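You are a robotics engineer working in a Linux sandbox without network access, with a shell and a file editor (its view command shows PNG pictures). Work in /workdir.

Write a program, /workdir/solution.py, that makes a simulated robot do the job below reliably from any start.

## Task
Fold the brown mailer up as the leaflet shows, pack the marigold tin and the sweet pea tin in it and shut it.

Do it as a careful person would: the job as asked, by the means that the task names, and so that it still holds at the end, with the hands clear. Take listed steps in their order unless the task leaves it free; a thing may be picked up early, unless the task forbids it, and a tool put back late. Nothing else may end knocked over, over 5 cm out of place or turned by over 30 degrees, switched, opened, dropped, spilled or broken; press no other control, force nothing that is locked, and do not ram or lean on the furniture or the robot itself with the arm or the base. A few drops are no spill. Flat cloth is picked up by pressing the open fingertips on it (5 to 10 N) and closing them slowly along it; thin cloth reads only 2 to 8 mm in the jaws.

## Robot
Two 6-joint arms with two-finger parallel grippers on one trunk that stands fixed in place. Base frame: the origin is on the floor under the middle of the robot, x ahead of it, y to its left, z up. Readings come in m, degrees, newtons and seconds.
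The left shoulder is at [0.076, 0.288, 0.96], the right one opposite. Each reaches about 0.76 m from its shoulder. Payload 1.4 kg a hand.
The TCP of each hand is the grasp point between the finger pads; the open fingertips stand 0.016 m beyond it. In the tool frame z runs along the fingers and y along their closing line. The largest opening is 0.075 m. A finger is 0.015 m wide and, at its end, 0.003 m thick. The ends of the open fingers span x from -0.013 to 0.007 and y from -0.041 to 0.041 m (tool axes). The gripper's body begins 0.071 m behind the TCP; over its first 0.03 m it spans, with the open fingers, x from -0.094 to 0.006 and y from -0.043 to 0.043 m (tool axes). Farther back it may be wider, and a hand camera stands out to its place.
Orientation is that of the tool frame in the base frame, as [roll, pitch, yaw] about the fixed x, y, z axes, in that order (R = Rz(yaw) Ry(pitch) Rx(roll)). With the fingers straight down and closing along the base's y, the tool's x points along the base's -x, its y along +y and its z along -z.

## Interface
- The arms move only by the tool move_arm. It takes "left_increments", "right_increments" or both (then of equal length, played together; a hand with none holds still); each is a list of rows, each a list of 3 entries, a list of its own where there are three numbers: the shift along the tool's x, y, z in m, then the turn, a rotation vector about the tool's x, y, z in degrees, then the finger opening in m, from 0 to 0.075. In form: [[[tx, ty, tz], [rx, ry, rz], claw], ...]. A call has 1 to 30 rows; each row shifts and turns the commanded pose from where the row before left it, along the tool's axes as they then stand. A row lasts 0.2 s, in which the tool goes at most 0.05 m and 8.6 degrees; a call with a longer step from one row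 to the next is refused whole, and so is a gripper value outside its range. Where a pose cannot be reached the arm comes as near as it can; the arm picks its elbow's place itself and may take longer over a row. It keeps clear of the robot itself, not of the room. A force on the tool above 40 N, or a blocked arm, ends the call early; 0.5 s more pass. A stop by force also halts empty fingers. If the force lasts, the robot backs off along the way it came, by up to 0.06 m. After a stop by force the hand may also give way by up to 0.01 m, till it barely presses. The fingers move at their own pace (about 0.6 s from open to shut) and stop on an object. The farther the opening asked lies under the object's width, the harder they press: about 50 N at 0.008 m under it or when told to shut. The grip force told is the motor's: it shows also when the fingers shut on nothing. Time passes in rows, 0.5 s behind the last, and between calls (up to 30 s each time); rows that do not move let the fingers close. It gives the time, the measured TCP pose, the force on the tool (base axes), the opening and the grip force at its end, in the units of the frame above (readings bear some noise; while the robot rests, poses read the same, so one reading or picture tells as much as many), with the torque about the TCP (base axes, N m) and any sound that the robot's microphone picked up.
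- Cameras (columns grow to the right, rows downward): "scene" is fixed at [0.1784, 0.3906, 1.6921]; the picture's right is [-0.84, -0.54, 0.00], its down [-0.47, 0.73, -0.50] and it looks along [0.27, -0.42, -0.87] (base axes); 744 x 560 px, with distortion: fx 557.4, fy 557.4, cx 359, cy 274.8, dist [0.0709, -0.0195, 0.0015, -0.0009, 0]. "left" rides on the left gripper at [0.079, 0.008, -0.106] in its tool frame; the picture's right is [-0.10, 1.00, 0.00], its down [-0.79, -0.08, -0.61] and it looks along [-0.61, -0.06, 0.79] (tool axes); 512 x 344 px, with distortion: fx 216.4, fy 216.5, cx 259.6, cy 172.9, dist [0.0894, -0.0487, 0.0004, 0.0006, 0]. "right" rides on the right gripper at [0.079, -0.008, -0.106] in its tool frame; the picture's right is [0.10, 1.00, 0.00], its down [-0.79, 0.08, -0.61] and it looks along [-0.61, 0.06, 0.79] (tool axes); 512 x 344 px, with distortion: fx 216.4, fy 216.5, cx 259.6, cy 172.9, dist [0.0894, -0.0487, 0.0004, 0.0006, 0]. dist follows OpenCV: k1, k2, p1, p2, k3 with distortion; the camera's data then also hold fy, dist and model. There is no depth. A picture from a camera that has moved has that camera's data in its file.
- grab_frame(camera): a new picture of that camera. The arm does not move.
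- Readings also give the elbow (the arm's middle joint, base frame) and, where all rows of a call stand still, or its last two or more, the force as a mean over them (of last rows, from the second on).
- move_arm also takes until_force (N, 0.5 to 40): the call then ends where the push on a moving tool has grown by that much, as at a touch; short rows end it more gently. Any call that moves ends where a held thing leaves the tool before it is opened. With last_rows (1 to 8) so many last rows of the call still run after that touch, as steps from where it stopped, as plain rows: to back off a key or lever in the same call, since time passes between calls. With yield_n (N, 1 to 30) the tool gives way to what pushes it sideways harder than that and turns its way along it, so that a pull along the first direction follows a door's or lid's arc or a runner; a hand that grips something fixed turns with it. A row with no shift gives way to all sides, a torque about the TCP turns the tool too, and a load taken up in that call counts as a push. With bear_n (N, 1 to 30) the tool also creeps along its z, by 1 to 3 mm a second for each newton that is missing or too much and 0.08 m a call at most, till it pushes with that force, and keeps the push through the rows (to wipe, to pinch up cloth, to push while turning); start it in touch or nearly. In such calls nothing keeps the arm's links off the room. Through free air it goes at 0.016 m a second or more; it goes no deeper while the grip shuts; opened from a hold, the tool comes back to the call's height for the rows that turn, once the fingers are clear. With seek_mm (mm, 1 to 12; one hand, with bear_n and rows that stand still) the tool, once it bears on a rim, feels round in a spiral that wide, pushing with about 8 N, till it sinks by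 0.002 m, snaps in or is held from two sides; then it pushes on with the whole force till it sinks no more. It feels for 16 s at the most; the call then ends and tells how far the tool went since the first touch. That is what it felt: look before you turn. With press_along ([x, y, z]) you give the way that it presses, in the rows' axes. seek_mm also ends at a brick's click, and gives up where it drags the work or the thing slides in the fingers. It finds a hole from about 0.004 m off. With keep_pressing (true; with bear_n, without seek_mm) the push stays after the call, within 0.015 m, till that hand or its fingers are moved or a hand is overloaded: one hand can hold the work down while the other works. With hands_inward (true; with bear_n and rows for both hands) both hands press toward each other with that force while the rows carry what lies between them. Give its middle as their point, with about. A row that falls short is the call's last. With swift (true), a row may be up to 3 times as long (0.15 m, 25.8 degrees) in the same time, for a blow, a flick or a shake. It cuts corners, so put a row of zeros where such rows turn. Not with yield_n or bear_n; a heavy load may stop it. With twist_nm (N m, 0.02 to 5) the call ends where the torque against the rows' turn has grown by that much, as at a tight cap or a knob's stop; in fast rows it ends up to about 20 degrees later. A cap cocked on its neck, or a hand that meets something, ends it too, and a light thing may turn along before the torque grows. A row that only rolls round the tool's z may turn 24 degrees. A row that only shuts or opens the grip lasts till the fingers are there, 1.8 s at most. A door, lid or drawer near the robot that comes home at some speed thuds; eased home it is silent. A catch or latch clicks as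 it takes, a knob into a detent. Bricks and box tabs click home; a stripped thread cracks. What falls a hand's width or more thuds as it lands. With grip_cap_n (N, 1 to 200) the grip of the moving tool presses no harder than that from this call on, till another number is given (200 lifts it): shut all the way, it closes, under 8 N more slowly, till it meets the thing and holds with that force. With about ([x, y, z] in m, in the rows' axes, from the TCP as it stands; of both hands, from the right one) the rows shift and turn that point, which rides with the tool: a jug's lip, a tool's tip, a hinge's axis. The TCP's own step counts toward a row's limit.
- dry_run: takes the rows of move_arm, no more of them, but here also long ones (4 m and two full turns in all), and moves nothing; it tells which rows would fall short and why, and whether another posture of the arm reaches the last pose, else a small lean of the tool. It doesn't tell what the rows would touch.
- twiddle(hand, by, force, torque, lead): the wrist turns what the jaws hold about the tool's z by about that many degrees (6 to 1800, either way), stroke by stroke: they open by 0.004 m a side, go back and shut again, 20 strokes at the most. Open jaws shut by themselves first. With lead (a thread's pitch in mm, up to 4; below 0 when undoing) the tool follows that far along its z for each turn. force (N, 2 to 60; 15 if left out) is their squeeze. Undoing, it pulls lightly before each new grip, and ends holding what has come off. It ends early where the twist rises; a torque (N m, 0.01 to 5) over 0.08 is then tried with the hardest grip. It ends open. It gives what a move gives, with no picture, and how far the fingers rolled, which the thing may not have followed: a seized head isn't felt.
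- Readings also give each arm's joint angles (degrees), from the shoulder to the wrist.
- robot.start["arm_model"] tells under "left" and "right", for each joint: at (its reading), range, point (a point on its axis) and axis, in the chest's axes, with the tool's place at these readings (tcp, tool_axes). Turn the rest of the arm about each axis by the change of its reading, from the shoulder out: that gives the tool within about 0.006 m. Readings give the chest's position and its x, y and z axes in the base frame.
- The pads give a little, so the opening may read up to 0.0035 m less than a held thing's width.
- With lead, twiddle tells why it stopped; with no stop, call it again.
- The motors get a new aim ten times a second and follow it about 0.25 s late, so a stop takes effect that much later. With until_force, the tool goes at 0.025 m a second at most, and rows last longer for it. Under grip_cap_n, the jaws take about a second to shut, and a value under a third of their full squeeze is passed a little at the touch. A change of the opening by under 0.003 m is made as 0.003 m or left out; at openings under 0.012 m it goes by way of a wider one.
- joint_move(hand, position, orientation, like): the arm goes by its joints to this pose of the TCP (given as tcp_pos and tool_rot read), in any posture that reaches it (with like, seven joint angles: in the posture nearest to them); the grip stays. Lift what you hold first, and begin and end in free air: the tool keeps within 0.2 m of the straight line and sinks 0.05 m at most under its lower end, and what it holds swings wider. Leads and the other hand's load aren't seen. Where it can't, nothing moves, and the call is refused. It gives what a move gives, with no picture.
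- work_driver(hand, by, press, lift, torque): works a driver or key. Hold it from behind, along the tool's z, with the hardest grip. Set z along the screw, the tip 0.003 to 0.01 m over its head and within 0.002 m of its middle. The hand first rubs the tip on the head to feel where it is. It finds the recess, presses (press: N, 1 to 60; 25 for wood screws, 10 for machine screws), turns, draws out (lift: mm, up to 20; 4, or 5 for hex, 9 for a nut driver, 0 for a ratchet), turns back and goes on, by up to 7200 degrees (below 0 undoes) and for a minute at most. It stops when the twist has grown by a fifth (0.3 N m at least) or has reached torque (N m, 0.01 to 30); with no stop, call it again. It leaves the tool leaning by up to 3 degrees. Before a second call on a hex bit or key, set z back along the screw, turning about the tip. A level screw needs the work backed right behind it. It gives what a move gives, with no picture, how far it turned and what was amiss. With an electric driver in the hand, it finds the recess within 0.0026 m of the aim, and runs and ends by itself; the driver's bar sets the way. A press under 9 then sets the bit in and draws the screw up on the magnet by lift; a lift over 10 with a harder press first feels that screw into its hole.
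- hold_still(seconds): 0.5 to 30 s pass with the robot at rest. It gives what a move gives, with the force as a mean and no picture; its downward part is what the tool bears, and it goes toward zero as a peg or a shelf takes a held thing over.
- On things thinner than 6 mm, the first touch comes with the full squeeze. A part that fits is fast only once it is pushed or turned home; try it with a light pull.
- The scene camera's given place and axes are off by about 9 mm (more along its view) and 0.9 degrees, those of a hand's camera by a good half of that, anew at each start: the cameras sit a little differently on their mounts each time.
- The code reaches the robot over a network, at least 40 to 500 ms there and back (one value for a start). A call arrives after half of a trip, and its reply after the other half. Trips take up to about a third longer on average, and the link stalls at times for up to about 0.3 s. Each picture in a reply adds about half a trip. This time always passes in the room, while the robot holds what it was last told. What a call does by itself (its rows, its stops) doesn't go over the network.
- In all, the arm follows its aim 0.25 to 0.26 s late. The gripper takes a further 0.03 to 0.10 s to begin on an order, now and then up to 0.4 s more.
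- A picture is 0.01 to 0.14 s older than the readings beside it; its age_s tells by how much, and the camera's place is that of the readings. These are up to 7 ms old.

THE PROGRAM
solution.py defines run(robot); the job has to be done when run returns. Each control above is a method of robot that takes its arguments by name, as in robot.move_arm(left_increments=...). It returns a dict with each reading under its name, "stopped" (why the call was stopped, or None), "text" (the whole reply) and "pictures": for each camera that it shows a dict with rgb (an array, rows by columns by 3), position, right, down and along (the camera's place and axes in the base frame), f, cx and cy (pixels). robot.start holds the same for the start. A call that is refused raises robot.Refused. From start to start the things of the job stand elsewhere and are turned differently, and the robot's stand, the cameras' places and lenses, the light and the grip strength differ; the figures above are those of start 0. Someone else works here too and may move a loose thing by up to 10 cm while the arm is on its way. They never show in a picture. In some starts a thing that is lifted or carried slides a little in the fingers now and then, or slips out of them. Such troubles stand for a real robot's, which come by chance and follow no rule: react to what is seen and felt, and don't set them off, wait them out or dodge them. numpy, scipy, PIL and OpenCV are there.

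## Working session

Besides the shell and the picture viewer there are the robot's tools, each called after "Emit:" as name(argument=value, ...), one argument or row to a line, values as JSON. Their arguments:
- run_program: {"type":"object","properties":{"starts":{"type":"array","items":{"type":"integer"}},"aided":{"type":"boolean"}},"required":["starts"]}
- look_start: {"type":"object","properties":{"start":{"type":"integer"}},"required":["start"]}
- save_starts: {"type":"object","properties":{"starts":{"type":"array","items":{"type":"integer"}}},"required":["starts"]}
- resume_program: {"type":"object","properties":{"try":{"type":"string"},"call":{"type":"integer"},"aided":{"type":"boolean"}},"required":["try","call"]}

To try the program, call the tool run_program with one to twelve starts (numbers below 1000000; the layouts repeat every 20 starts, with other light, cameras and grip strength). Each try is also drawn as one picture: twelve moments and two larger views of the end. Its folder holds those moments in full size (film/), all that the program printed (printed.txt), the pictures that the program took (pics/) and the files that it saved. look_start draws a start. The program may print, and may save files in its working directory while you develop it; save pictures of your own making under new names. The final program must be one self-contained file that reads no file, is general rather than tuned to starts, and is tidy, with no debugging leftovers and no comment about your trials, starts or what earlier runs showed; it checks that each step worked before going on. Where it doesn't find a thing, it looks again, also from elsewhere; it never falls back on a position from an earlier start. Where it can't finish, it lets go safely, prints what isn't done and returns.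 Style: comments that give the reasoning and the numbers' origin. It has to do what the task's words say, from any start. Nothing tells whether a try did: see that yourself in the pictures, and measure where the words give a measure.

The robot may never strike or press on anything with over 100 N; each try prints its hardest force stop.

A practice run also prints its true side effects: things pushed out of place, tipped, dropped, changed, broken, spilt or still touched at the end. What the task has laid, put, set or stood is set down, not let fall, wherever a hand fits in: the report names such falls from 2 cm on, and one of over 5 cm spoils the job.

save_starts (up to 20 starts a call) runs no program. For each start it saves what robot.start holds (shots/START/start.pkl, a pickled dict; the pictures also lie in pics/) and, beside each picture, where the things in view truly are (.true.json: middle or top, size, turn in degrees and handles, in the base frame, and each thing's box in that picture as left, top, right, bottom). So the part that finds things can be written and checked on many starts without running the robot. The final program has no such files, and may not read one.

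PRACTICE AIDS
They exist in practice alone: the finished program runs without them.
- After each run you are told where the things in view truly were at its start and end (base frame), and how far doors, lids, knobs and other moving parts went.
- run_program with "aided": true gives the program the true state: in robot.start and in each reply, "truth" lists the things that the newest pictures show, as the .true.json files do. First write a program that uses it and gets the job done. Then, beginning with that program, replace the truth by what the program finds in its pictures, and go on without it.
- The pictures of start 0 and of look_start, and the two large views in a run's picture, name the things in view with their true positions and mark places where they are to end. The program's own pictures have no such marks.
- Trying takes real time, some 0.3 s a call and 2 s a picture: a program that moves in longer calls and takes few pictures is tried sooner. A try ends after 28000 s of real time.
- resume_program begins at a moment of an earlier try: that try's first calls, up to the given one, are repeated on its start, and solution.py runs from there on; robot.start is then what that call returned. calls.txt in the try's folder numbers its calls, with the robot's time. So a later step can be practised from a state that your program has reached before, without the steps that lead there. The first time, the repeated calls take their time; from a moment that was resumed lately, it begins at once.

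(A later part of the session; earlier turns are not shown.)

View /tmp/a.png

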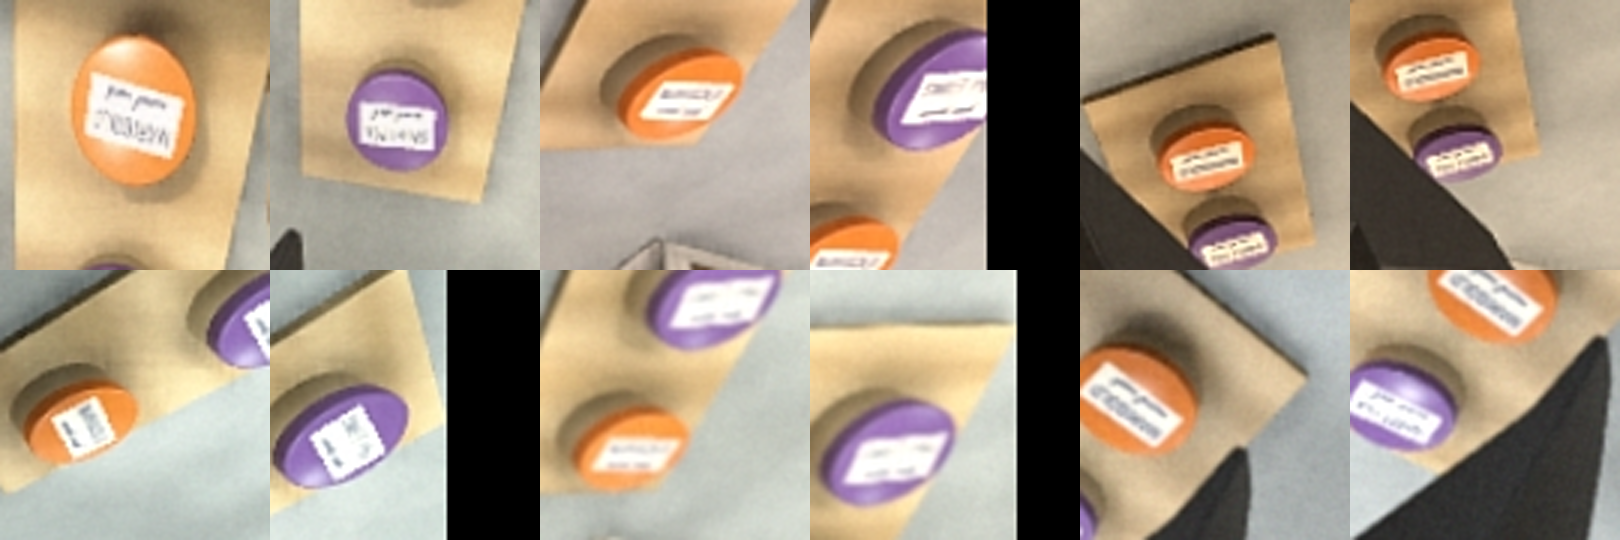

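```bash
cd /workdir; ls; ls src; wc -l src/*.py; cat mk.sh
```

```text
ck.py
dev
mk.sh
mock.py
old
pics
runs
shots
solution.py
src
start0
a_geom.py
a_hand.py
b_arm.py
c_model.py
d_cam.py
e_flat.py
f_plan.py
g_strokes.py
h_bench.py
i_steps.py
pre.py
t1.py
t2.py
t3.py
t4.py
x_dev.py
y_ck.py
z1.py
z2.py
zpre2.txt
zpre3.txt
   88 src/a_geom.py
   49 src/a_hand.py
  254 src/b_arm.py
   82 src/c_model.py
   17 src/d_cam.py
  102 src/e_flat.py
  189 src/f_plan.py
  263 src/g_strokes.py
   96 src/h_bench.py
   34 src/i_steps.py
   16 src/pre.py
   22 src/t1.py
   28 src/t2.py
   17 src/t3.py
   10 src/t4.py
   43 src/x_dev.py
    1 src/y_ck.py
  106 src/z1.py
   71 src/z2.py
 1488 total
#!/bin/bash
cd /workdir/src; cat [a-w]_*.py x_dev.py "$@" > ../solution.py
```

```bash
cd /workdir/src; cat a_geom.py a_hand.py b_arm.py
```

```text
import re
from itertools import product

import cv2
import numpy as np
from scipy.ndimage import map_coordinates
from scipy.optimize import least_squares
from scipy.spatial.transform import Rotation

# All lengths are in mm and all angles in degrees; the robot's metres are converted where they come in.
X, Y, Z = np.eye(3)


class Trouble(Exception):
    """A step did not work out."""


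def vec(*parts):
    return np.array(parts, float)


def unit(v):
    v = np.asarray(v, float)
    return v / np.linalg.norm(v)


def sin(angle):
    return np.sin(np.radians(angle))


def cos(angle):
    return np.cos(np.radians(angle))


def angle_of(x, y):
    return np.degrees(np.arctan2(y, x))


def turn(axis, angle):
    """Rotation matrix about a unit axis, or one for each of many angles."""
    x, y, z = axis
    cross, angle = np.array([[0, -z, y], [z, 0, -x], [-y, x, 0]]), np.asarray(angle)[..., None, None]
    return np.eye(3) + sin(angle) * cross + (1 - cos(angle)) * (cross @ cross)


def from_rotvec(v):
    angle = np.linalg.norm(v)
    return turn(np.asarray(v) / angle, angle) if angle > 1e-12 else np.eye(3)


def to_rotvec(R):
    return Rotation.from_matrix(R).as_rotvec(degrees=True)


def pose(position, R=np.eye(3)):
    T = np.zeros(np.shape(R)[:-2] + (4, 4))
    T[..., :3, :3], T[..., :3, 3], T[..., 3, 3] = R, position, 1
    return T


def inverse(T):
    return pose(-T[:3, :3].T @ T[:3, 3], T[:3, :3].T)


def apply(T, points):
    return np.asarray(points, float) @ T[:3, :3].T + T[:3, 3]


def nudge(T, six):
    """The pose shifted and turned about its own origin, both along the outer axes."""
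    return pose(T[:3, 3] + six[:3], from_rotvec(six[3:]) @ T[:3, :3])


def difference(A, B):
    """The nudge that takes pose A to pose B."""
    return np.r_[B[:3, 3] - A[:3, 3], to_rotvec(B[:3, :3] @ A[:3, :3].T)]


def pieces(A, B, step, swing):
    """Into how many pieces the way from A to B must be cut to keep within a step and a swing."""
    d = difference(A, B)
    return max(1, int(np.ceil(max(np.linalg.norm(d[:3]) / step, np.linalg.norm(d[3:]) / swing) - 1e-6)))


def raised(T, height):
    return pose(T[:3, 3] + height * Z, T[:3, :3])


# The hand in the tool's frame, as blocks from corner to corner: body, motor with wrist, and camera on its stalk.
BLOCKS = np.array([[(-94, -43, -101), (7, 43, -71)], [(-80, -36, -205), (-8, 36, -101)],
                   [(0, -23, -122), (97, 23, -90)]], float)
HAND_CORNERS = np.array([corner for block in BLOCKS for corner in product(*block.T)] + [(0, 0, 16)])
# A finger flares out behind its tip: how far behind, how wide toward -x, and how thick.
FLARE = np.array([(0, 18, 33, 44, 57, 65), (6, 18, 32, 44, 65, 94), (2.3, 5, 9.5, 15, 25, 25)])
BALLS = vec(38, 38, 48, 40, 40, 40, 50)     # radii of balls round the wrist's motors, the forearm and the elbow
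BEAM = 135      # the robot keeps its hands ahead of this x, clear of the beam that carries the arms
FINGER = 2.3    # thickness of a fingertip
NOTCH = 3.2     # the jaws take no smaller step than 3 mm
WEDGE = 55      # the lowest tilt at which the hand's body still clears the table


def jaws(out, tilt=0, lean=0, spin=0):
    """Tool axes for fingers that close along `out`, leant across that line and then tilted toward `out`."""
    upright = np.c_[np.cross(out, -Z), out, -Z] @ turn(Z, spin)
    return turn(np.cross(Z, out), tilt) @ turn(out, -lean) @ upright


def hand_clearance(T, gap, points):
    """About how far the points stay from the hand. Fingertips are placed more surely, and get 6 mm for free."""
    local = (points - T[:3, 3]) @ T[:3, :3]
    local = local[abs(local[:, 1]) < 80]
    blocks = np.maximum(BLOCKS[:, :1] - local, local - BLOCKS[:, 1:]).max(2)
    x, y, back = local[:, 0], abs(local[:, 1]) - gap / 2, 16 - local[:, 2]
    wide, thick = (np.interp(back, FLARE[0], part) for part in FLARE[1:])
    fingers = np.max([-back, back - 87, x - 7, 0.75 * (-x - wide), -y, 0.9 * (y - thick)], 0)
    fingers = np.where(fingers > 0, fingers + np.interp(back, (20, 60), (6, 0)), fingers - 3)
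    return min(blocks.min(initial=37), fingers.min(initial=37))


def wrist_clearance(balls, points, table):
    """How far the points and the table stay from wrist and forearm."""
    nearest = np.linalg.norm(points[:, None] - balls, axis=2).min(0, initial=200)
    return (np.minimum(nearest, balls[:, 2] - table) - BALLS).min()


def hand_points(gap, count=5):
    """Points all over the hand, `count` along each edge of its blocks."""
    points = [p for low, high in BLOCKS for p in product(*(np.linspace(a, b, count) for a, b in zip(low, high)))]
    return np.array(points + [(x, side * (gap / 2 + thick), 16 - back) for side in (-1, 1) for back, wide, thick in FLARE.T
                              for x in np.linspace(7, -wide, 2 + int(wide * count / 75))])


def arm_points(T, gap, balls):
    ball = np.array([unit(p) for p in product((-1, 0, 1), repeat=3) if any(p)])
    return np.vstack([apply(T, hand_points(gap))] + [middle + radius * ball for middle, radius in zip(balls, BALLS)])


JOINTS = [0, 1, 3, 4, 5, 6]     # the third of the seven readings is a dummy without range


class Chain:
    """An arm's kinematics, from the model that the robot hands over."""

    def __init__(self, start, hand):
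        model = start["arm_model"][hand]
        chest = pose(1000 * np.array(start["chest position"]), np.array(start["chest axes"]).T)
        self.home = np.array(model["at"])[JOINTS]
        self.limits = np.array(model["range"])[JOINTS] + [4, -4]      # the robot stops some degrees short
        self.points = apply(chest, 1000 * np.array(model["point"])[JOINTS])
        self.axes = np.array([unit(chest[:3, :3] @ a) for a in np.array(model["axis"])[JOINTS]])
        axes = Rotation.from_matrix(chest[:3, :3] @ np.array(model["tool_axes"]).T).as_matrix()
        self.tool = pose(apply(chest, 1000 * np.array(model["tcp"])), axes)
        T, points, axes = self.links(vec(0, 0, 0, 0, 90, 0))      # the arm stretched straight up
        self.upright = np.array(points)
        self.sense = axes[0][2]         # the left arm counts its first, fifth and sixth joint the other way round
        self.wrist = apply(inverse(T), vec(*self.upright[5, :2], self.upright[4, 2]))

    def links(self, q):
        """The tool's pose, and a point and the direction of each joint's axis."""
        R, p, points, axes = np.eye(3), np.zeros(3), [], []
        for point, axis, angle in zip(self.points, self.axes, np.moveaxis(q - self.home, -1, 0)):
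            points.append(R @ point + p)
            axes.append(R @ axis)
            R = R @ turn(axis, angle)
            p = points[-1] - R @ point
        return pose(p, R) @ self.tool, points, axes

    def forward(self, q):
        return self.links(q)[0]

    def jacobian(self, q):
        """The tool's pose, and its shift (mm) and turn (degrees) per degree of each joint."""
        T, points, axes = self.links(q)
        return T, np.vstack([np.radians(np.cross(axes, T[:3, 3] - points)).T, np.transpose(axes)])

    def rough(self, poses):
        """Joint angles for many poses at once, in closed form, and how many degrees the elbow is from straight."""
        foot, shoulder, elbow, forearm, wrist = self.upright[:5]
        R = poses[..., :3, :3]
        x, y, z = np.moveaxis(poses[..., :3, 3] + R @ self.wrist - vec(*foot[:2], shoulder[2]), -1, 0)
        heading = angle_of(x, y)
        across = R[..., 1, :] * cos(heading)[..., None] - R[..., 0, :] * sin(heading)[..., None]
        pitch = angle_of(R[..., 2, 2], R[..., 0, 2] * cos(heading) + R[..., 1, 2] * sin(heading)) % 360
        out = np.hypot(x, y) - (shoulder - foot)[0] - (wrist - forearm)[2] * sin(pitch)
        up = z - (wrist - forearm)[2] * cos(pitch)
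        a, b = np.linalg.norm(elbow - shoulder), np.linalg.norm(forearm - elbow)
        stretch = (out ** 2 + up ** 2 - a * a - b * b) / (2 * a * b)
        bend = np.degrees(np.arccos(np.clip(stretch, -1, 1)))
        q2 = angle_of(up, out) - angle_of(a + b * cos(bend), b * sin(bend))
        q3 = bend - angle_of((forearm - elbow)[2], (forearm - elbow)[0])
        side, roll = -np.degrees(np.arcsin(np.clip(across[..., 2], -1, 1))), angle_of(across[..., 1], across[..., 0])
        q = np.stack([self.sense * heading, q2, q3, pitch - q2 - q3, 90 + self.sense * side, self.sense * roll], -1)
        return q, bend - 100 * np.maximum(stretch - 1, 0)

    def balls(self, poses):
        """Middles of the balls round wrist and forearm. The wrist's motors stand out in the arm's plane, not the hand's."""
        wrist = poses[..., :3, 3] + poses[..., :3, :3] @ self.wrist
        ahead = (wrist - self.upright[0]) * [1, 1, 0]
        ahead /= np.linalg.norm(ahead, axis=-1, keepdims=True)
        pitch = angle_of(poses[..., 2, 2], (poses[..., :3, 2] * ahead).sum(-1))[..., None]
        along, outward = sin(pitch) * ahead + cos(pitch) * Z, sin(pitch) * Z - cos(pitch) * ahead
        foot, shoulder, top = self.upright[:3]
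        lift = self.rough(poses)[0][..., 1:2]
        elbow = vec(*foot[:2], shoulder[2]) + (shoulder - foot)[0] * ahead + (top - shoulder)[2] * (sin(lift) * ahead + cos(lift) * Z)
        forearm = np.linspace(wrist - 74 * along, elbow, 5)
        return np.stack([wrist + 45 * outward, wrist + 78 * outward, *forearm], -2)

    def solve(self, goal, q, limits=(-360, 360)):
        """Joint angles for a pose, and by how much they miss it (a degree counts as 3 mm)."""
        weight = vec(1, 1, 1, 3, 3, 3)
        for _ in range(50):
            T, J = self.jacobian(q)
            miss = difference(T, goal) * weight
            if np.linalg.norm(miss) < 0.02:
                break
            J = J * weight[:, None]
            step = np.linalg.solve(J.T @ J + 0.005 * np.eye(6), J.T @ miss)
            q = np.clip(q + step * min(1, 20 / abs(step).max()), *limits)
        return q, np.linalg.norm(miss)


class Arm:
    """One arm, moved by where its fingers truly are.

    Each joint is a spring behind a dead band of friction. So the command leads every joint by that
    dead band in the way it has to go, and further by the wind-up that a wanted push takes.
    """

    STIFFNESS = np.radians(vec(80, 80, 80, 10, 10, 10))     # N m per degree: read torque over lag

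    def __init__(self, robot, hand):
        self.robot, self.hand = robot, hand
        self.chain = Chain(robot.start, hand)
        self.offset = np.zeros(6)       # true joint angles less the read ones
        self.clicks, self.partner = 0, None
        self.read(robot.start)
        self.take_command(self.told)
        self.unsure = True
        self.lead = {way: way * vec(0.2, 0.7, 0.5, 0.3, 0.35, 0.4) for way in (-1, 1)}
        self.opening = 75.0
        self.extra = 0.0
        self.mount = self.given_mount = inverse(self.told) @ camera_pose(robot.start["pictures"][hand])

    def read(self, reply):
        get = lambda name: np.array(reply[f"{self.hand}_{name}"], float)
        told = pose(1000 * get("tcp_pos"), Rotation.from_euler("xyz", get("tool_rot"), degrees=True).as_matrix())
        self.q = self.chain.solve(told, get("joint angles")[JOINTS])[0]      # finer than the joints' readings
        self.told = told
        self.clicks += str(reply.get("heard")).count("click")
        self.force, self.torque = get("wrist_force"), get("torque")
        self.gap, self.grip = 1000 * float(get("opening")), float(get("grasp_force"))

    def pose(self):
        return self.chain.forward(self.q + self.offset)

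    def goal(self):
        return self.chain.forward(self.aim + self.offset)

    def joints_for(self, T, near):
        q, miss = self.chain.solve(T, near + self.offset, self.chain.limits.T + self.offset)
        return q - self.offset, miss

    def slack(self, poses):
        """Degrees that the tightest joint has to spare at each pose; nearness to the robot's beam counts alike."""
        q, bend = self.chain.rough(poses)
        q = q - self.offset
        slack = np.minimum(np.minimum(q - self.chain.limits[:, 0], self.chain.limits[:, 1] - q).min(1), (bend - 20) / 2)
        rearmost = lambda poses: (poses[:, 0, :3] @ HAND_CORNERS.T).min(1) + poses[:, 0, 3]
        near = (slack > -10) & (rearmost(poses) < BEAM + 60)
        slack[near] = np.minimum(slack[near], (rearmost(self.chain.forward(q[near])) - BEAM) / 2)   # it guards the read pose
        return slack

    def balls_in(self, frame, T):
        return apply(inverse(frame), self.chain.balls(frame @ T))

    def command_for(self, q, push):
        lead = np.where(self.way > 0, self.lead[1], self.lead[-1]) * abs(self.way)
        J = self.chain.jacobian(q)[1]
        torque = np.degrees(J[:3].T) @ push[:3] / 1000 + J[3:].T @ push[3:]
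        return self.chain.forward(q + lead + torque / self.STIFFNESS)

    def move(self, path, opening=None, force=(0, 0, 0), at=16 * Z, step=30, swing=7, free=False, **options):
        """Follows poses in rows of at most `step` and `swing`; `opening` and `force` may be given per pose."""
        path = [path] if isinstance(path, np.ndarray) else path
        openings = np.broadcast_to(self.opening if opening is None else opening, len(path))
        forces = np.broadcast_to(force, (len(path), 3))
        orders, last, before = [], self.goal(), self.q
        for T, gap, force in zip(path, openings, forces):
            push = np.r_[force, np.cross(T[:3, :3] @ at, force) / 1000]
            count = max(pieces(last, T, step, swing), int(np.linalg.norm(push - self.push) / 3))
            for k in range(1, count + 1):
                q, miss = self.joints_for(nudge(last, difference(last, T) * k / count), self.aim)
                if miss > 2:
                    raise Trouble(f"the {self.hand} arm cannot reach its place")
                self.way = np.where(abs(q - self.aim) > 0.03, np.sign(q - self.aim), self.way)
                self.aim = q
                between = float(self.opening + (gap - self.opening) * k / count)
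                orders.append((self.command_for(q, self.push + (push - self.push) * k / count), between))
            last, self.opening, self.push = T, float(gap), push
        self.send(orders, options, min(45, 1.3 * step))
        if free:
            self.learn(before)

    def posture(self, T):
        q, miss = self.joints_for(T, self.chain.rough(T)[0] - self.offset)
        if miss > 1:
            raise Trouble(f"the {self.hand} arm cannot reach its place")
        return q

    def between(self, first, last):
        """Poses along a move by the joints, which stay within their ranges on the way."""
        count = int(abs(last - first).max() / 4) + 1
        return [self.chain.forward(self.offset + q) for q in np.linspace(first, last, count + 1)[1:]]

    def travel(self, T, opening=None):
        self.move(self.between(self.aim, self.posture(T)), opening, step=45, swing=8, free=True)

    def send(self, orders, options, step=45):
        """Plays (command, opening) pairs as rows, within the 50 mm and 8.6 degrees that a row may have."""
        for _ in range(len(orders) // 10 + 5):
            orders = [(nudge(a, difference(a, b) * k / count), gap)
                      for a, (b, gap) in zip([self.command] + [T for T, _ in orders], orders)
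                      for count in [pieces(a, b, step, 8)] for k in range(1, count + 1)]
            rows = []
            for T, gap in orders[:30]:
                row, self.command = inverse(self.command) @ T, T
                rows.append([(row[:3, 3] / 1000).tolist(), to_rotvec(row[:3, :3]).tolist(), gap / 1000])
            reply = self.robot.move_arm(**{f"{self.hand}_increments": rows}, **options)
            self.read(reply)
            halt = reply["stopped"] or next((text for key, text in reply.items() if "out of reach" in key), None)
            # Card that gives way between the fingers is reported as a lost thing; that is no reason to stop.
            lost = re.search(r"row (\d+).*left the tool", halt or "")
            if reply["stopped"]:
                self.partner.recover(reply)
            if halt:
                self.command, self.unsure = self.told, True
                if not lost:
                    break
            orders = orders[int(lost[1]) - 1 if lost else 30:]
            if not orders:
                return
        self.take_command(self.command)
        raise Trouble(f"the {self.hand} arm stopped: {halt}")

    def recover(self, reply):
        """A stop of the other arm also sets this one's command to where it is, which ends a push; so push anew."""
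        self.read(reply)
        wanted, self.command, self.unsure = self.command, self.told, True
        if self.push.any():
            self.send([(wanted, self.opening)], {}, 15)
        else:
            self.take_command(self.told)

    def take_command(self, T):
        self.command, self.aim = T, self.chain.solve(T, self.q)[0]
        self.way, self.push = np.zeros(6), np.zeros(6)

    def make_sure(self):
        """A stop leaves the command only roughly known; a move by the joints, in free air, sets it exactly."""
        if self.unsure:
            T = self.chain.forward(self.aim)
            angles = Rotation.from_matrix(T[:3, :3]).as_euler("xyz", degrees=True)
            self.read(self.robot.joint_move(hand=self.hand, position=(T[:3, 3] / 1000).tolist(),
                                            orientation=angles.tolist(), like=np.insert(self.aim, 2, 0).tolist()))
            self.take_command(T)
            self.unsure = False

    def learn(self, before):
        """After a move through free air, what a joint trails its command by is its dead band."""
        lag = self.chain.solve(self.command, self.q)[0] - self.q
        for k in np.nonzero((self.q - before) * self.way > 0.1)[0]:
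            self.adapt(k, 0.6 * (lag[k] - self.lead[int(self.way[k])][k]))

    def adapt(self, joint, change):
        """Friction and sag account for 1.2 degrees at most; more would mean that the hand has met something."""
        lead = self.lead[int(self.way[joint])]
        lead[joint] = np.clip(lead[joint] + change, -1.2, 1.2)

    def settle(self, tolerance=0.8):
        """In free air, leads the joints that are still off the rest of their way."""
        for _ in range(4):
            miss = difference(self.pose(), self.goal())
            if np.linalg.norm(miss[:3]) < tolerance and np.linalg.norm(miss[3:]) < tolerance / 2:
                return
            off = self.aim - self.q
            self.way = np.where(abs(off) > 0.04, np.sign(off), 0)
            self.send([(self.command_for(self.aim, self.push), self.opening)], {})
            for k in np.nonzero(self.way)[0]:
                self.adapt(k, 0.8 * (self.aim[k] - self.q[k]))
```

```bash
cd /workdir/src; cat c_model.py d_cam.py e_flat.py f_plan.py
```

```text
TABLE = 740.0       # height of the table top
CARD = 1.6          # thickness of the card


def mirrored(outline):
    return [(-u, v) for u, v in outline[::-1]]


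def blank_panels():
    """Name -> (parent, a point of the crease, the crease's axis, outline), all in the flat blank.

    The box's frame has u along the long side (to the right, seen from the front), v from the front
    toward the lid and w up; its origin is on the table under the middle of the floor.
    """
    notch = [(10 * cos(a), -105.4 + 10 * sin(a)) for a in range(180, -1, -45)]
    tuck = [(75, 209.8), (75, 240), (70, 251.5), (57, 257)]
    panels = {
        "floor": (None, None, None, [(-85.7, -53.5), (85.7, -53.5), (85.7, 53.5), (-85.7, 53.5)]),
        "front": ("floor", (0, -53.5), -X, [(83.4, -105.4), (83.4, -53.5), (-83.4, -53.5), (-83.4, -105.4)] + notch),
        "back": ("floor", (0, 53.5), X, [(-83.4, 53.5), (83.4, 53.5), (83.4, 105.4), (-83.4, 105.4)]),
        "lid": ("back", (0, 105.4), X, [(-78, 105.4), (78, 105.4), (78, 209.8), (-78, 209.8)]),
        "tuck": ("lid", (0, 209.8), X, tuck + mirrored(tuck)),
    }
    ear = [(83.4, 56), (130, 56), (133, 58), (133, 88.5), (110, 103), (83.4, 105)]
    right = {
        "back ear": ("back", 83.4, ear),
        "front ear": ("front", 83.4, [(u, -v) for u, v in ear[::-1]]),
        "outer": ("floor", 85.7, [(85.7, -54.5), (137.8, -54.5), (137.8, 54.5), (85.7, 54.5)]),
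        "top": ("{} outer", 137.8, [(137.8, -53), (142.7, -52), (142.7, 52), (137.8, 53)]),
        "inner": ("{} top", 142.7, [(142.7, -51.5), (193, -49.5), (193, 49.5), (142.7, 51.5)]),
        "wing": ("lid", 78, [(78, 108), (85, 110), (95, 115.5), (108, 128), (122.5, 152), (122.5, 191), (78, 205.5)]),
    }
    for side, sign in (("right", 1), ("left", -1)):
        for name, (parent, u, outline) in right.items():
            panels[f"{side} {name}"] = (parent.format(side), (sign * u, 0), -sign * Y,
                                        outline if sign > 0 else mirrored(outline))
    return panels


PANELS = blank_panels()


def panel_poses(angles):
    """Where each panel's part of the flat blank is taken by these fold angles (missing ones are flat)."""
    poses = {}
    for name, (parent, point, axis, _) in PANELS.items():
        if parent is None:
            poses[name] = np.eye(4)
        else:
            R, p = turn(axis, angles.get(name, 0)), vec(*point, CARD / 2)
            poses[name] = poses[parent] @ pose(p - R @ p, R)
    return poses


def corners(name):
    outline = np.array(PANELS[name][3], float)
    return np.c_[outline, np.full(len(outline), CARD / 2)]


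def panel_grid(name, pitch=6):
    """Points along a panel's rim and all over it."""
    rim = corners(name)
    edges = [np.linspace(a, b, int(np.linalg.norm(b - a) / pitch) + 1, endpoint=False)
             for a, b in zip(rim, np.roll(rim, -1, 0))]
    inside = [(u, v, CARD / 2) for u, v in product(*(np.arange(min(c) + 4, max(c), 1.5 * pitch) for c in rim.T[:2]))
              if cv2.pointPolygonTest(rim[:, :2].astype(np.float32), (u, v), False) > 0]
    return np.vstack(edges + [np.reshape(inside, (-1, 3))])


GRIDS = {name: panel_grid(name) for name in PANELS}


def card_points(angles):
    return np.vstack([apply(T, GRIDS[name]) for name, T in panel_poses(angles).items()])


def on_panel(name, angles, u, v, off=0):
    """A point `off` the panel's outer face, and the way in which a push there folds it."""
    T = panel_poses(angles)[name]
    return apply(T, (u, v, -off)), T[:3, 2]


def camera_pose(picture):
    axes = np.c_[picture["right"], picture["down"], picture["along"]]
    return pose(1000 * np.array(picture["position"]), Rotation.from_matrix(axes).as_matrix())


def project(picture, camera, points):
    local = (np.asarray(points, float) - camera[:3, 3]) @ camera[:3, :3]
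    depth = np.maximum(local[..., 2], 1)
    x, y = local[..., 0] / depth, local[..., 1] / depth
    k1, k2, p1, p2, k3 = picture["dist"]
    r2 = np.minimum(x * x + y * y, 2.2)       # beyond the picture's corners the polynomial would fold back
    radial = 1 + r2 * (k1 + r2 * (k2 + r2 * k3))
    xd = x * radial + 2 * p1 * x * y + p2 * (r2 + 2 * x * x)
    yd = y * radial + p1 * (r2 + 2 * y * y) + 2 * p2 * x * y
    return np.stack([picture["f"] * xd + picture["cx"], picture["fy"] * yd + picture["cy"]], -1)


def flat_outline():
    """Points on the flat blank's rim, and the way out at each."""
    half = [(10, -105.4), (83.5, -105.4), (110, -103), (133, -88.5), (133, -58), (137.8, -54), (142.7, -51.5),
            (193, -49.5), (193, 49.5), (142.7, 51.5), (137.8, 54), (133, 58), (133, 88.5), (110, 103), (83.5, 105),
            (85, 110), (95, 115.5), (108, 128), (122.5, 152), (122.5, 191), (80, 205), (78, 209.8), (75, 210),
            (75, 240), (70, 251.5), (57, 257)]
    rim = np.array(half + mirrored(half))
    points, normals = [], []
    for a, b in zip(rim, np.roll(rim, -1, 0)):
        length, t = np.linalg.norm(b - a), unit(b - a)
        for s in np.arange(2, length - 2, 3) if length >= 8 else []:
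            points.append(vec(*(a + t * s), CARD))
            normals.append(vec(t[1], -t[0], 0))
    return np.array(points), np.array(normals)


def brownness(picture):
    rgb = cv2.GaussianBlur(picture["rgb"].astype(np.float32), (0, 0), 0.7)
    return (rgb[..., 0] - rgb[..., 2]) / (rgb.sum(2) + 30), rgb.max(2)


def fit_flat(picture, camera, reaches=(25, 15, 8, 4, 3, 3)):
    """The camera's pose in the flat blank's frame, the number of rim points used and their median miss."""
    brown, bright = brownness(picture)
    points, normals = flat_outline()
    guess = camera
    for reach in reaches:
        at = project(picture, camera, points)
        along = project(picture, camera, points + np.cross(Z, normals)) - at
        out = np.c_[along[:, 1], -along[:, 0]] / (np.linalg.norm(along, axis=1)[:, None] + 1e-9)
        out *= np.sign(((project(picture, camera, points + normals) - at) * out).sum(1))[:, None]
        steps = np.arange(-reach - 2, reach + 2.01, 0.25)
        line = (at[:, None] + steps[None, :, None] * out[:, None]).transpose(2, 0, 1)[::-1]
        profile, light = map_coordinates(brown, line, order=1, cval=np.nan), map_coordinates(bright, line, order=1)
        drop = np.nan_to_num(profile[:, :-8] - profile[:, 8:])
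        drop[np.minimum(light[:, :-8], light[:, 8:]) < 70] = 0
        good = drop.max(1) > 0.05
        found = at + steps[4:-4][drop.argmax(1)][:, None] * out

        def misses(x):
            moved = nudge(camera, x)
            return np.r_[((project(picture, moved, points[good]) - found[good]) * out[good]).sum(1),
                         difference(guess, moved) / vec(20, 20, 20, 6, 6, 6)]

        best = least_squares(misses, np.zeros(6), loss="cauchy", f_scale=max(0.5, reach / 6), x_scale=[3, 3, 3, 1, 1, 1])
        camera = nudge(camera, best.x)
    return camera, good.sum(), np.median(abs(best.fun))


def fingertip_marks(gap):
    """The fingertips' corners that stand highest in the hand camera's picture, in the tool's frame."""
    return np.array([[6.2, side * (gap / 2 + 1.2), 16] for side in (-1, 1)])


def find_fingertip(picture, near):
    grey = picture["rgb"].astype(np.float32).mean(2)
    x, y = np.round(near).astype(int)
    patch = cv2.resize(grey[y - 16:y + 26, x - 16:x + 16], None, fx=4, fy=4, interpolation=cv2.INTER_CUBIC)
    dark = patch < (np.percentile(patch[-24:], 12) + np.median(patch[:24])) / 2
    labels = cv2.connectedComponents(dark.astype(np.uint8))[1]
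    if not labels[-1].any():
        return near
    finger = labels == np.bincount(labels[-1][labels[-1] > 0]).argmax()
    top = np.argmax(finger.sum(1) >= 6)
    return vec(x - 16 + (np.nonzero(finger[top:top + 6])[1].mean() + 0.5) / 4 - 0.5, y - 16 + top / 4 - 0.5)


def placed(x, y, yaw):
    return pose(vec(x, y, TABLE), turn(Z, yaw))


def placement(T):
    return vec(T[0, 3], T[1, 3], np.degrees(np.arctan2(T[1, 0], T[0, 0])))


def calibrate(arms, views, boxes, touches):
    """Fits joint offsets, camera mounts and the blank's places to all views of the flat blank."""
    def unpack(x):
        offsets = {arm: x[13 * k:13 * k + 6] for k, arm in enumerate(arms)}
        mounts = {arm: nudge(arm.given_mount, x[13 * k + 6:13 * k + 12]) for k, arm in enumerate(arms)}
        return offsets, mounts, [placed(*p) for p in x[13 * len(arms):].reshape(-1, 3)]

    def misses(x):
        offsets, mounts, places = unpack(x)
        out = [x[:13 * len(arms)] / np.tile([1.5, 1.5, 1.5, 2.5, 2.5, 2.5, 4, 4, 4, 0.7, 0.7, 0.7, 2], len(arms))]
        for view in views:
            arm = view["arm"]
            seen = places[view["place"]] @ view["camera"] @ inverse(mounts[arm])
            out.append(difference(arm.chain.forward(view["q"] + offsets[arm]), seen) / vec(1, 1, 1, 0.3, 0.3, 0.3))
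            out.append((project(view["picture"], mounts[arm], fingertip_marks(view["gap"])) - view["tips"]).ravel() / 1.5)
        for arm, q, height in touches:
            out.append([(apply(arm.chain.forward(q + offsets[arm]), (16 + x[13 * arms.index(arm) + 12]) * Z)[2] - height) / 0.3])
        return np.concatenate(out)

    first = [np.r_[arm.offset, difference(arm.given_mount, arm.mount), arm.extra] for arm in arms]
    best = least_squares(misses, np.concatenate(first + [placement(box) for box in boxes]), loss="soft_l1", f_scale=2)
    offsets, mounts, places = unpack(best.x)
    for arm in arms:
        arm.offset, arm.mount, arm.extra = offsets[arm], mounts[arm], best.x[13 * arms.index(arm) + 12]
    return places, best.fun


class Thing:
    """Something that stands on the table, as an upright block with rounded corners."""

    def __init__(self, place, half, radius, height):
        self.place, self.half, self.radius, self.height = place, half, radius, height

    def beside(self, points):
        local = (points[..., :2] - self.place[:2, 3]) @ self.place[:2, :2]
        return np.linalg.norm(np.maximum(abs(local) - self.half, 0), axis=-1) - self.radius

    def distance(self, points):
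        return np.maximum(self.beside(points), points[..., 2] - TABLE - self.height)


def room_among(things, poses, points):
    """For each pose, how far the points that ride on it stay from all things, up to 40 mm."""
    room, middle = np.full(len(poses), 40.0), (points.min(0) + points.max(0)) / 2
    for thing in things:
        size = np.linalg.norm(points - middle, axis=1).max()
        near = thing.distance(poses[:, :3, :3] @ middle + poses[:, :3, 3]) < size + 40
        placed_points = points @ poses[near, :3, :3].transpose(0, 2, 1) + poses[near, None, :3, 3]
        room[near] = np.minimum(room[near], thing.distance(placed_points).min(1))
    return room


def arm_room(things, arm, poses, gap):
    """The same for a hand with its wrist and forearm."""
    balls = arm.chain.balls(poses)
    return np.min([room_among(things, poses, hand_points(gap, 3))] +
                  [(thing.distance(balls) - BALLS).min(1) for thing in things], 0)


class Key:
    """A moment of a stroke, in the box's frame: the middle between the fingertips and how the hand is swung
    about it, the opening, the force to exert, the fold angles by then, and whether the tips touch anything."""

    def __init__(self, point, swing=np.eye(3), gap=0, force=(0, 0, 0), angles=None, touching=True):
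        self.frame, self.gap, self.force = pose(point, swing), gap, vec(*force)
        self.angles, self.touching = angles or {}, touching

    def in_the_way(self, points, T):
        """The points that the hand, at pose T, is not meant to touch: not those at its tips or between its jaws."""
        if not self.touching:
            return points
        x, y, z = ((points - T[:3, 3]) @ T[:3, :3]).T
        at_tips = x ** 2 + (abs(y) - self.gap / 2) ** 2 + (z - 16) ** 2 < 17 ** 2
        return points[~(at_tips | (0 < self.gap < 15) & (abs(y) < 11) & (z > -60))]


def grasp(R, shift=(0, 0, 0)):
    """The tool's pose in a key's frame, set so that the lowest corner of the 10 x 5 mm tips is on its level."""
    return pose(shift + (5 * abs(R[2, 0]) + 2.3 * abs(R[2, 1])) * Z - 16 * R[:, 2], R)


def leanings(out, leans, cost=0.15, shifts=((0, 0, 0),)):
    """Grasps that close along `out`, each with its cost: the less it leans, the better."""
    return [(grasp(jaws(out, 0, lean, spin), shift), cost * abs(lean) + 0.03 * np.linalg.norm(shift))
            for lean in leans for spin in (0, 180) for shift in shifts]


def pointings(tilts, shifts=((0, 0, 0),), cost=0.1):
    """Grasps for shut fingers that only press, and so may come from any side."""
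    return [(grasp(jaws(turn(Z, way) @ X, tilt, 0, spin), shift), cost * tilt + 0.03 * np.linalg.norm(shift))
            for tilt in tilts for way in range(0, 360, 15 if tilt else 45) for spin in range(0, 360 if tilt else 45, 45)
            for shift in shifts]


def thinned(points, pitch=5):
    return points[np.unique(np.round(points / pitch) @ vec(1, 1e3, 1e6), return_index=True)[1]]


NO_GO = -99.0


def merit_of(slack, room):
    """Up to 12 degrees of slack in the joints and 12 mm of room count; under 1 and 3 it is not tried."""
    return np.where((slack >= 1) & (room >= 3), np.minimum(slack, 12) + np.minimum(room, 12) - 12, NO_GO)


class Stroke:
    """What a hand does in one go: named runs of keys, and the grasps that might do for them."""

    def __init__(self, grasps, **runs):
        self.grasps, self.costs = np.array([G for G, _ in grasps]), np.array([cost for _, cost in grasps])
        self.runs = runs
        self.keys = [key for run in runs.values() for key in run]
        self.checked = self.keys[:1] + [key for run in runs.values() for key in run[(len(run) - 1) % 3::3]]

    def among(self, angles):
        """Notes where the card stands at each key, given the folds that the stroke leaves alone."""
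        self.cards = [card_points({**angles, **key.angles}) for key in self.checked]
        self.raised = [points[points[:, 2] > 4] for points in self.cards]      # what lies flat counts as table
        return self

    def reach(self, arm, boxes, bench, usable, keys):
        """The slack and the room among other things, for each place of the box and each usable grasp."""
        slack, room = np.full((2, len(boxes), len(self.grasps)), NO_GO)
        place, which = np.nonzero(np.broadcast_to(usable, slack.shape))
        least, roll = np.full(len(place), 99.0), None
        for key in keys:
            poses = boxes[place] @ key.frame @ self.grasps[which]
            now, before, roll = arm.slack(poses), roll, arm.chain.rough(poses)[0][:, 5]
            if before is not None:
                now[abs(roll - before) > 150] = NO_GO       # the roll would jump from one end of its range to the other
            if key.touching and key.frame[2, 3] < 4:
                now[poses[:, 0, 3] < bench.edge + 15 + key.gap / 2] = NO_GO     # there is no table under the tips
            least = np.minimum(least, now)
            place, which, roll, least = (part[least >= 1] for part in (place, which, roll, least))
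        slack[place, which], room[place, which] = least, 40
        for key in self.checked:
            around = arm_room(bench.things.values(), arm, boxes[place] @ key.frame @ self.grasps[which], key.gap)
            room[place, which] = np.minimum(room[place, which], around - 6)     # their places are less sure
            place, which = (part[around >= 9] for part in (place, which))
        return slack, room

    def room(self, G, arm=None, box=None, busy=()):
        """How far a grasp keeps from card and table, and from `busy`: what the other hand's work sweeps."""
        least = 12
        for key, points in zip(self.checked, self.raised):
            T = key.frame @ G
            points = key.in_the_way(np.vstack([points, *(busy if key.touching else ())]), T)
            least = min(least, hand_clearance(T, key.gap, points), apply(T, HAND_CORNERS[:-1])[:, 2].min())
            if arm:
                least = min(least, wrist_clearance(arm.balls_in(box, T), points, 0))
            if least < 3:
                break
        return least

    def chart(self, arms, boxes, bench):
        """For each arm, the merit of the best grasp at each of many places of the box."""
        card = np.array([self.room(G) for G in self.grasps])
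        found = [self.reach(arm, boxes, bench, card >= 3, self.checked) for arm in arms]
        return [(merit_of(slack, np.minimum(room, card)) - self.costs).max(1) for slack, room in found]

    def choose(self, arm, box, bench, busy=()):
        """The best grasp at one place, with its merit."""
        (slack,), (room,) = self.reach(arm, box[None], bench, True, self.keys)
        bound, best = merit_of(slack, room) - self.costs, (NO_GO, None)
        for k in np.argsort(-bound):
            if bound[k] <= best[0] + 0.5:
                break
            merit = merit_of(slack[k], min(room[k], self.room(self.grasps[k], arm, box, busy))) - self.costs[k]
            if merit > best[0]:
                best = merit, self.grasps[k]
        return best

    def swept(self, arm, box, G):
        """All that the arm and the card pass through."""
        return thinned(np.vstack(self.raised + [arm_points(key.frame @ G, key.gap, arm.balls_in(box, key.frame @ G))
                                                for key in self.checked]))


class Step:
    """A part of the job that is done with the box in one place: one hand's strokes, while the other may hold."""

    def __init__(self, angles, strokes, hold=None):
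        self.strokes, self.hold = strokes, hold and hold.among(angles)
        for stroke in strokes:
            stroke.among(angles)
            angles = {**angles, **stroke.keys[-1].angles}
        self.card = thinned(np.vstack([points for stroke in strokes for points in stroke.cards]), 25)

    def chart(self, boxes, bench):
        """A quick rating of many places. The holding hand is only asked to be able to reach the floor."""
        arms, merits = list(bench.arms.values()), np.full(len(boxes), NO_GO)
        free = bench.has_room(boxes, self.card)
        ratings = np.min([stroke.chart(arms, boxes[free], bench) for stroke in self.strokes], 0)
        for arm, rating in zip(arms, ratings) if self.hold else ():
            far = np.linalg.norm(boxes[free, :2, 3] - arm.partner.chain.points[0, :2], axis=1)
            rating -= np.interp(far, (480, 620, 680), (0, 6, 99))
        merits[free] = ratings.max(0)
        return merits

    def plan(self, box, bench):
        """(merit, grips for the strokes, grip for the holding hand) at one place, or None."""
        plans = []
        for arm in bench.arms.values() if bench.has_room(box[None], self.card, 6)[0] else ():
            merits, grasps = zip(*(stroke.choose(arm, box, bench) for stroke in self.strokes))
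            merit, holder = min(merits), None
            if merit > NO_GO and self.hold:
                busy = [stroke.swept(arm, box, G) for stroke, G in zip(self.strokes, grasps)]
                held, G = self.hold.choose(arm.partner, box, bench, busy)
                merit = min(merit, held + 6) if held > NO_GO else NO_GO
                holder = held > NO_GO and Grip(bench, arm.partner, self.hold, G)
            if merit > NO_GO:
                plans.append((merit, [Grip(bench, arm, stroke, G) for stroke, G in zip(self.strokes, grasps)], holder))
        return max(plans, key=lambda plan: plan[0], default=None)
```

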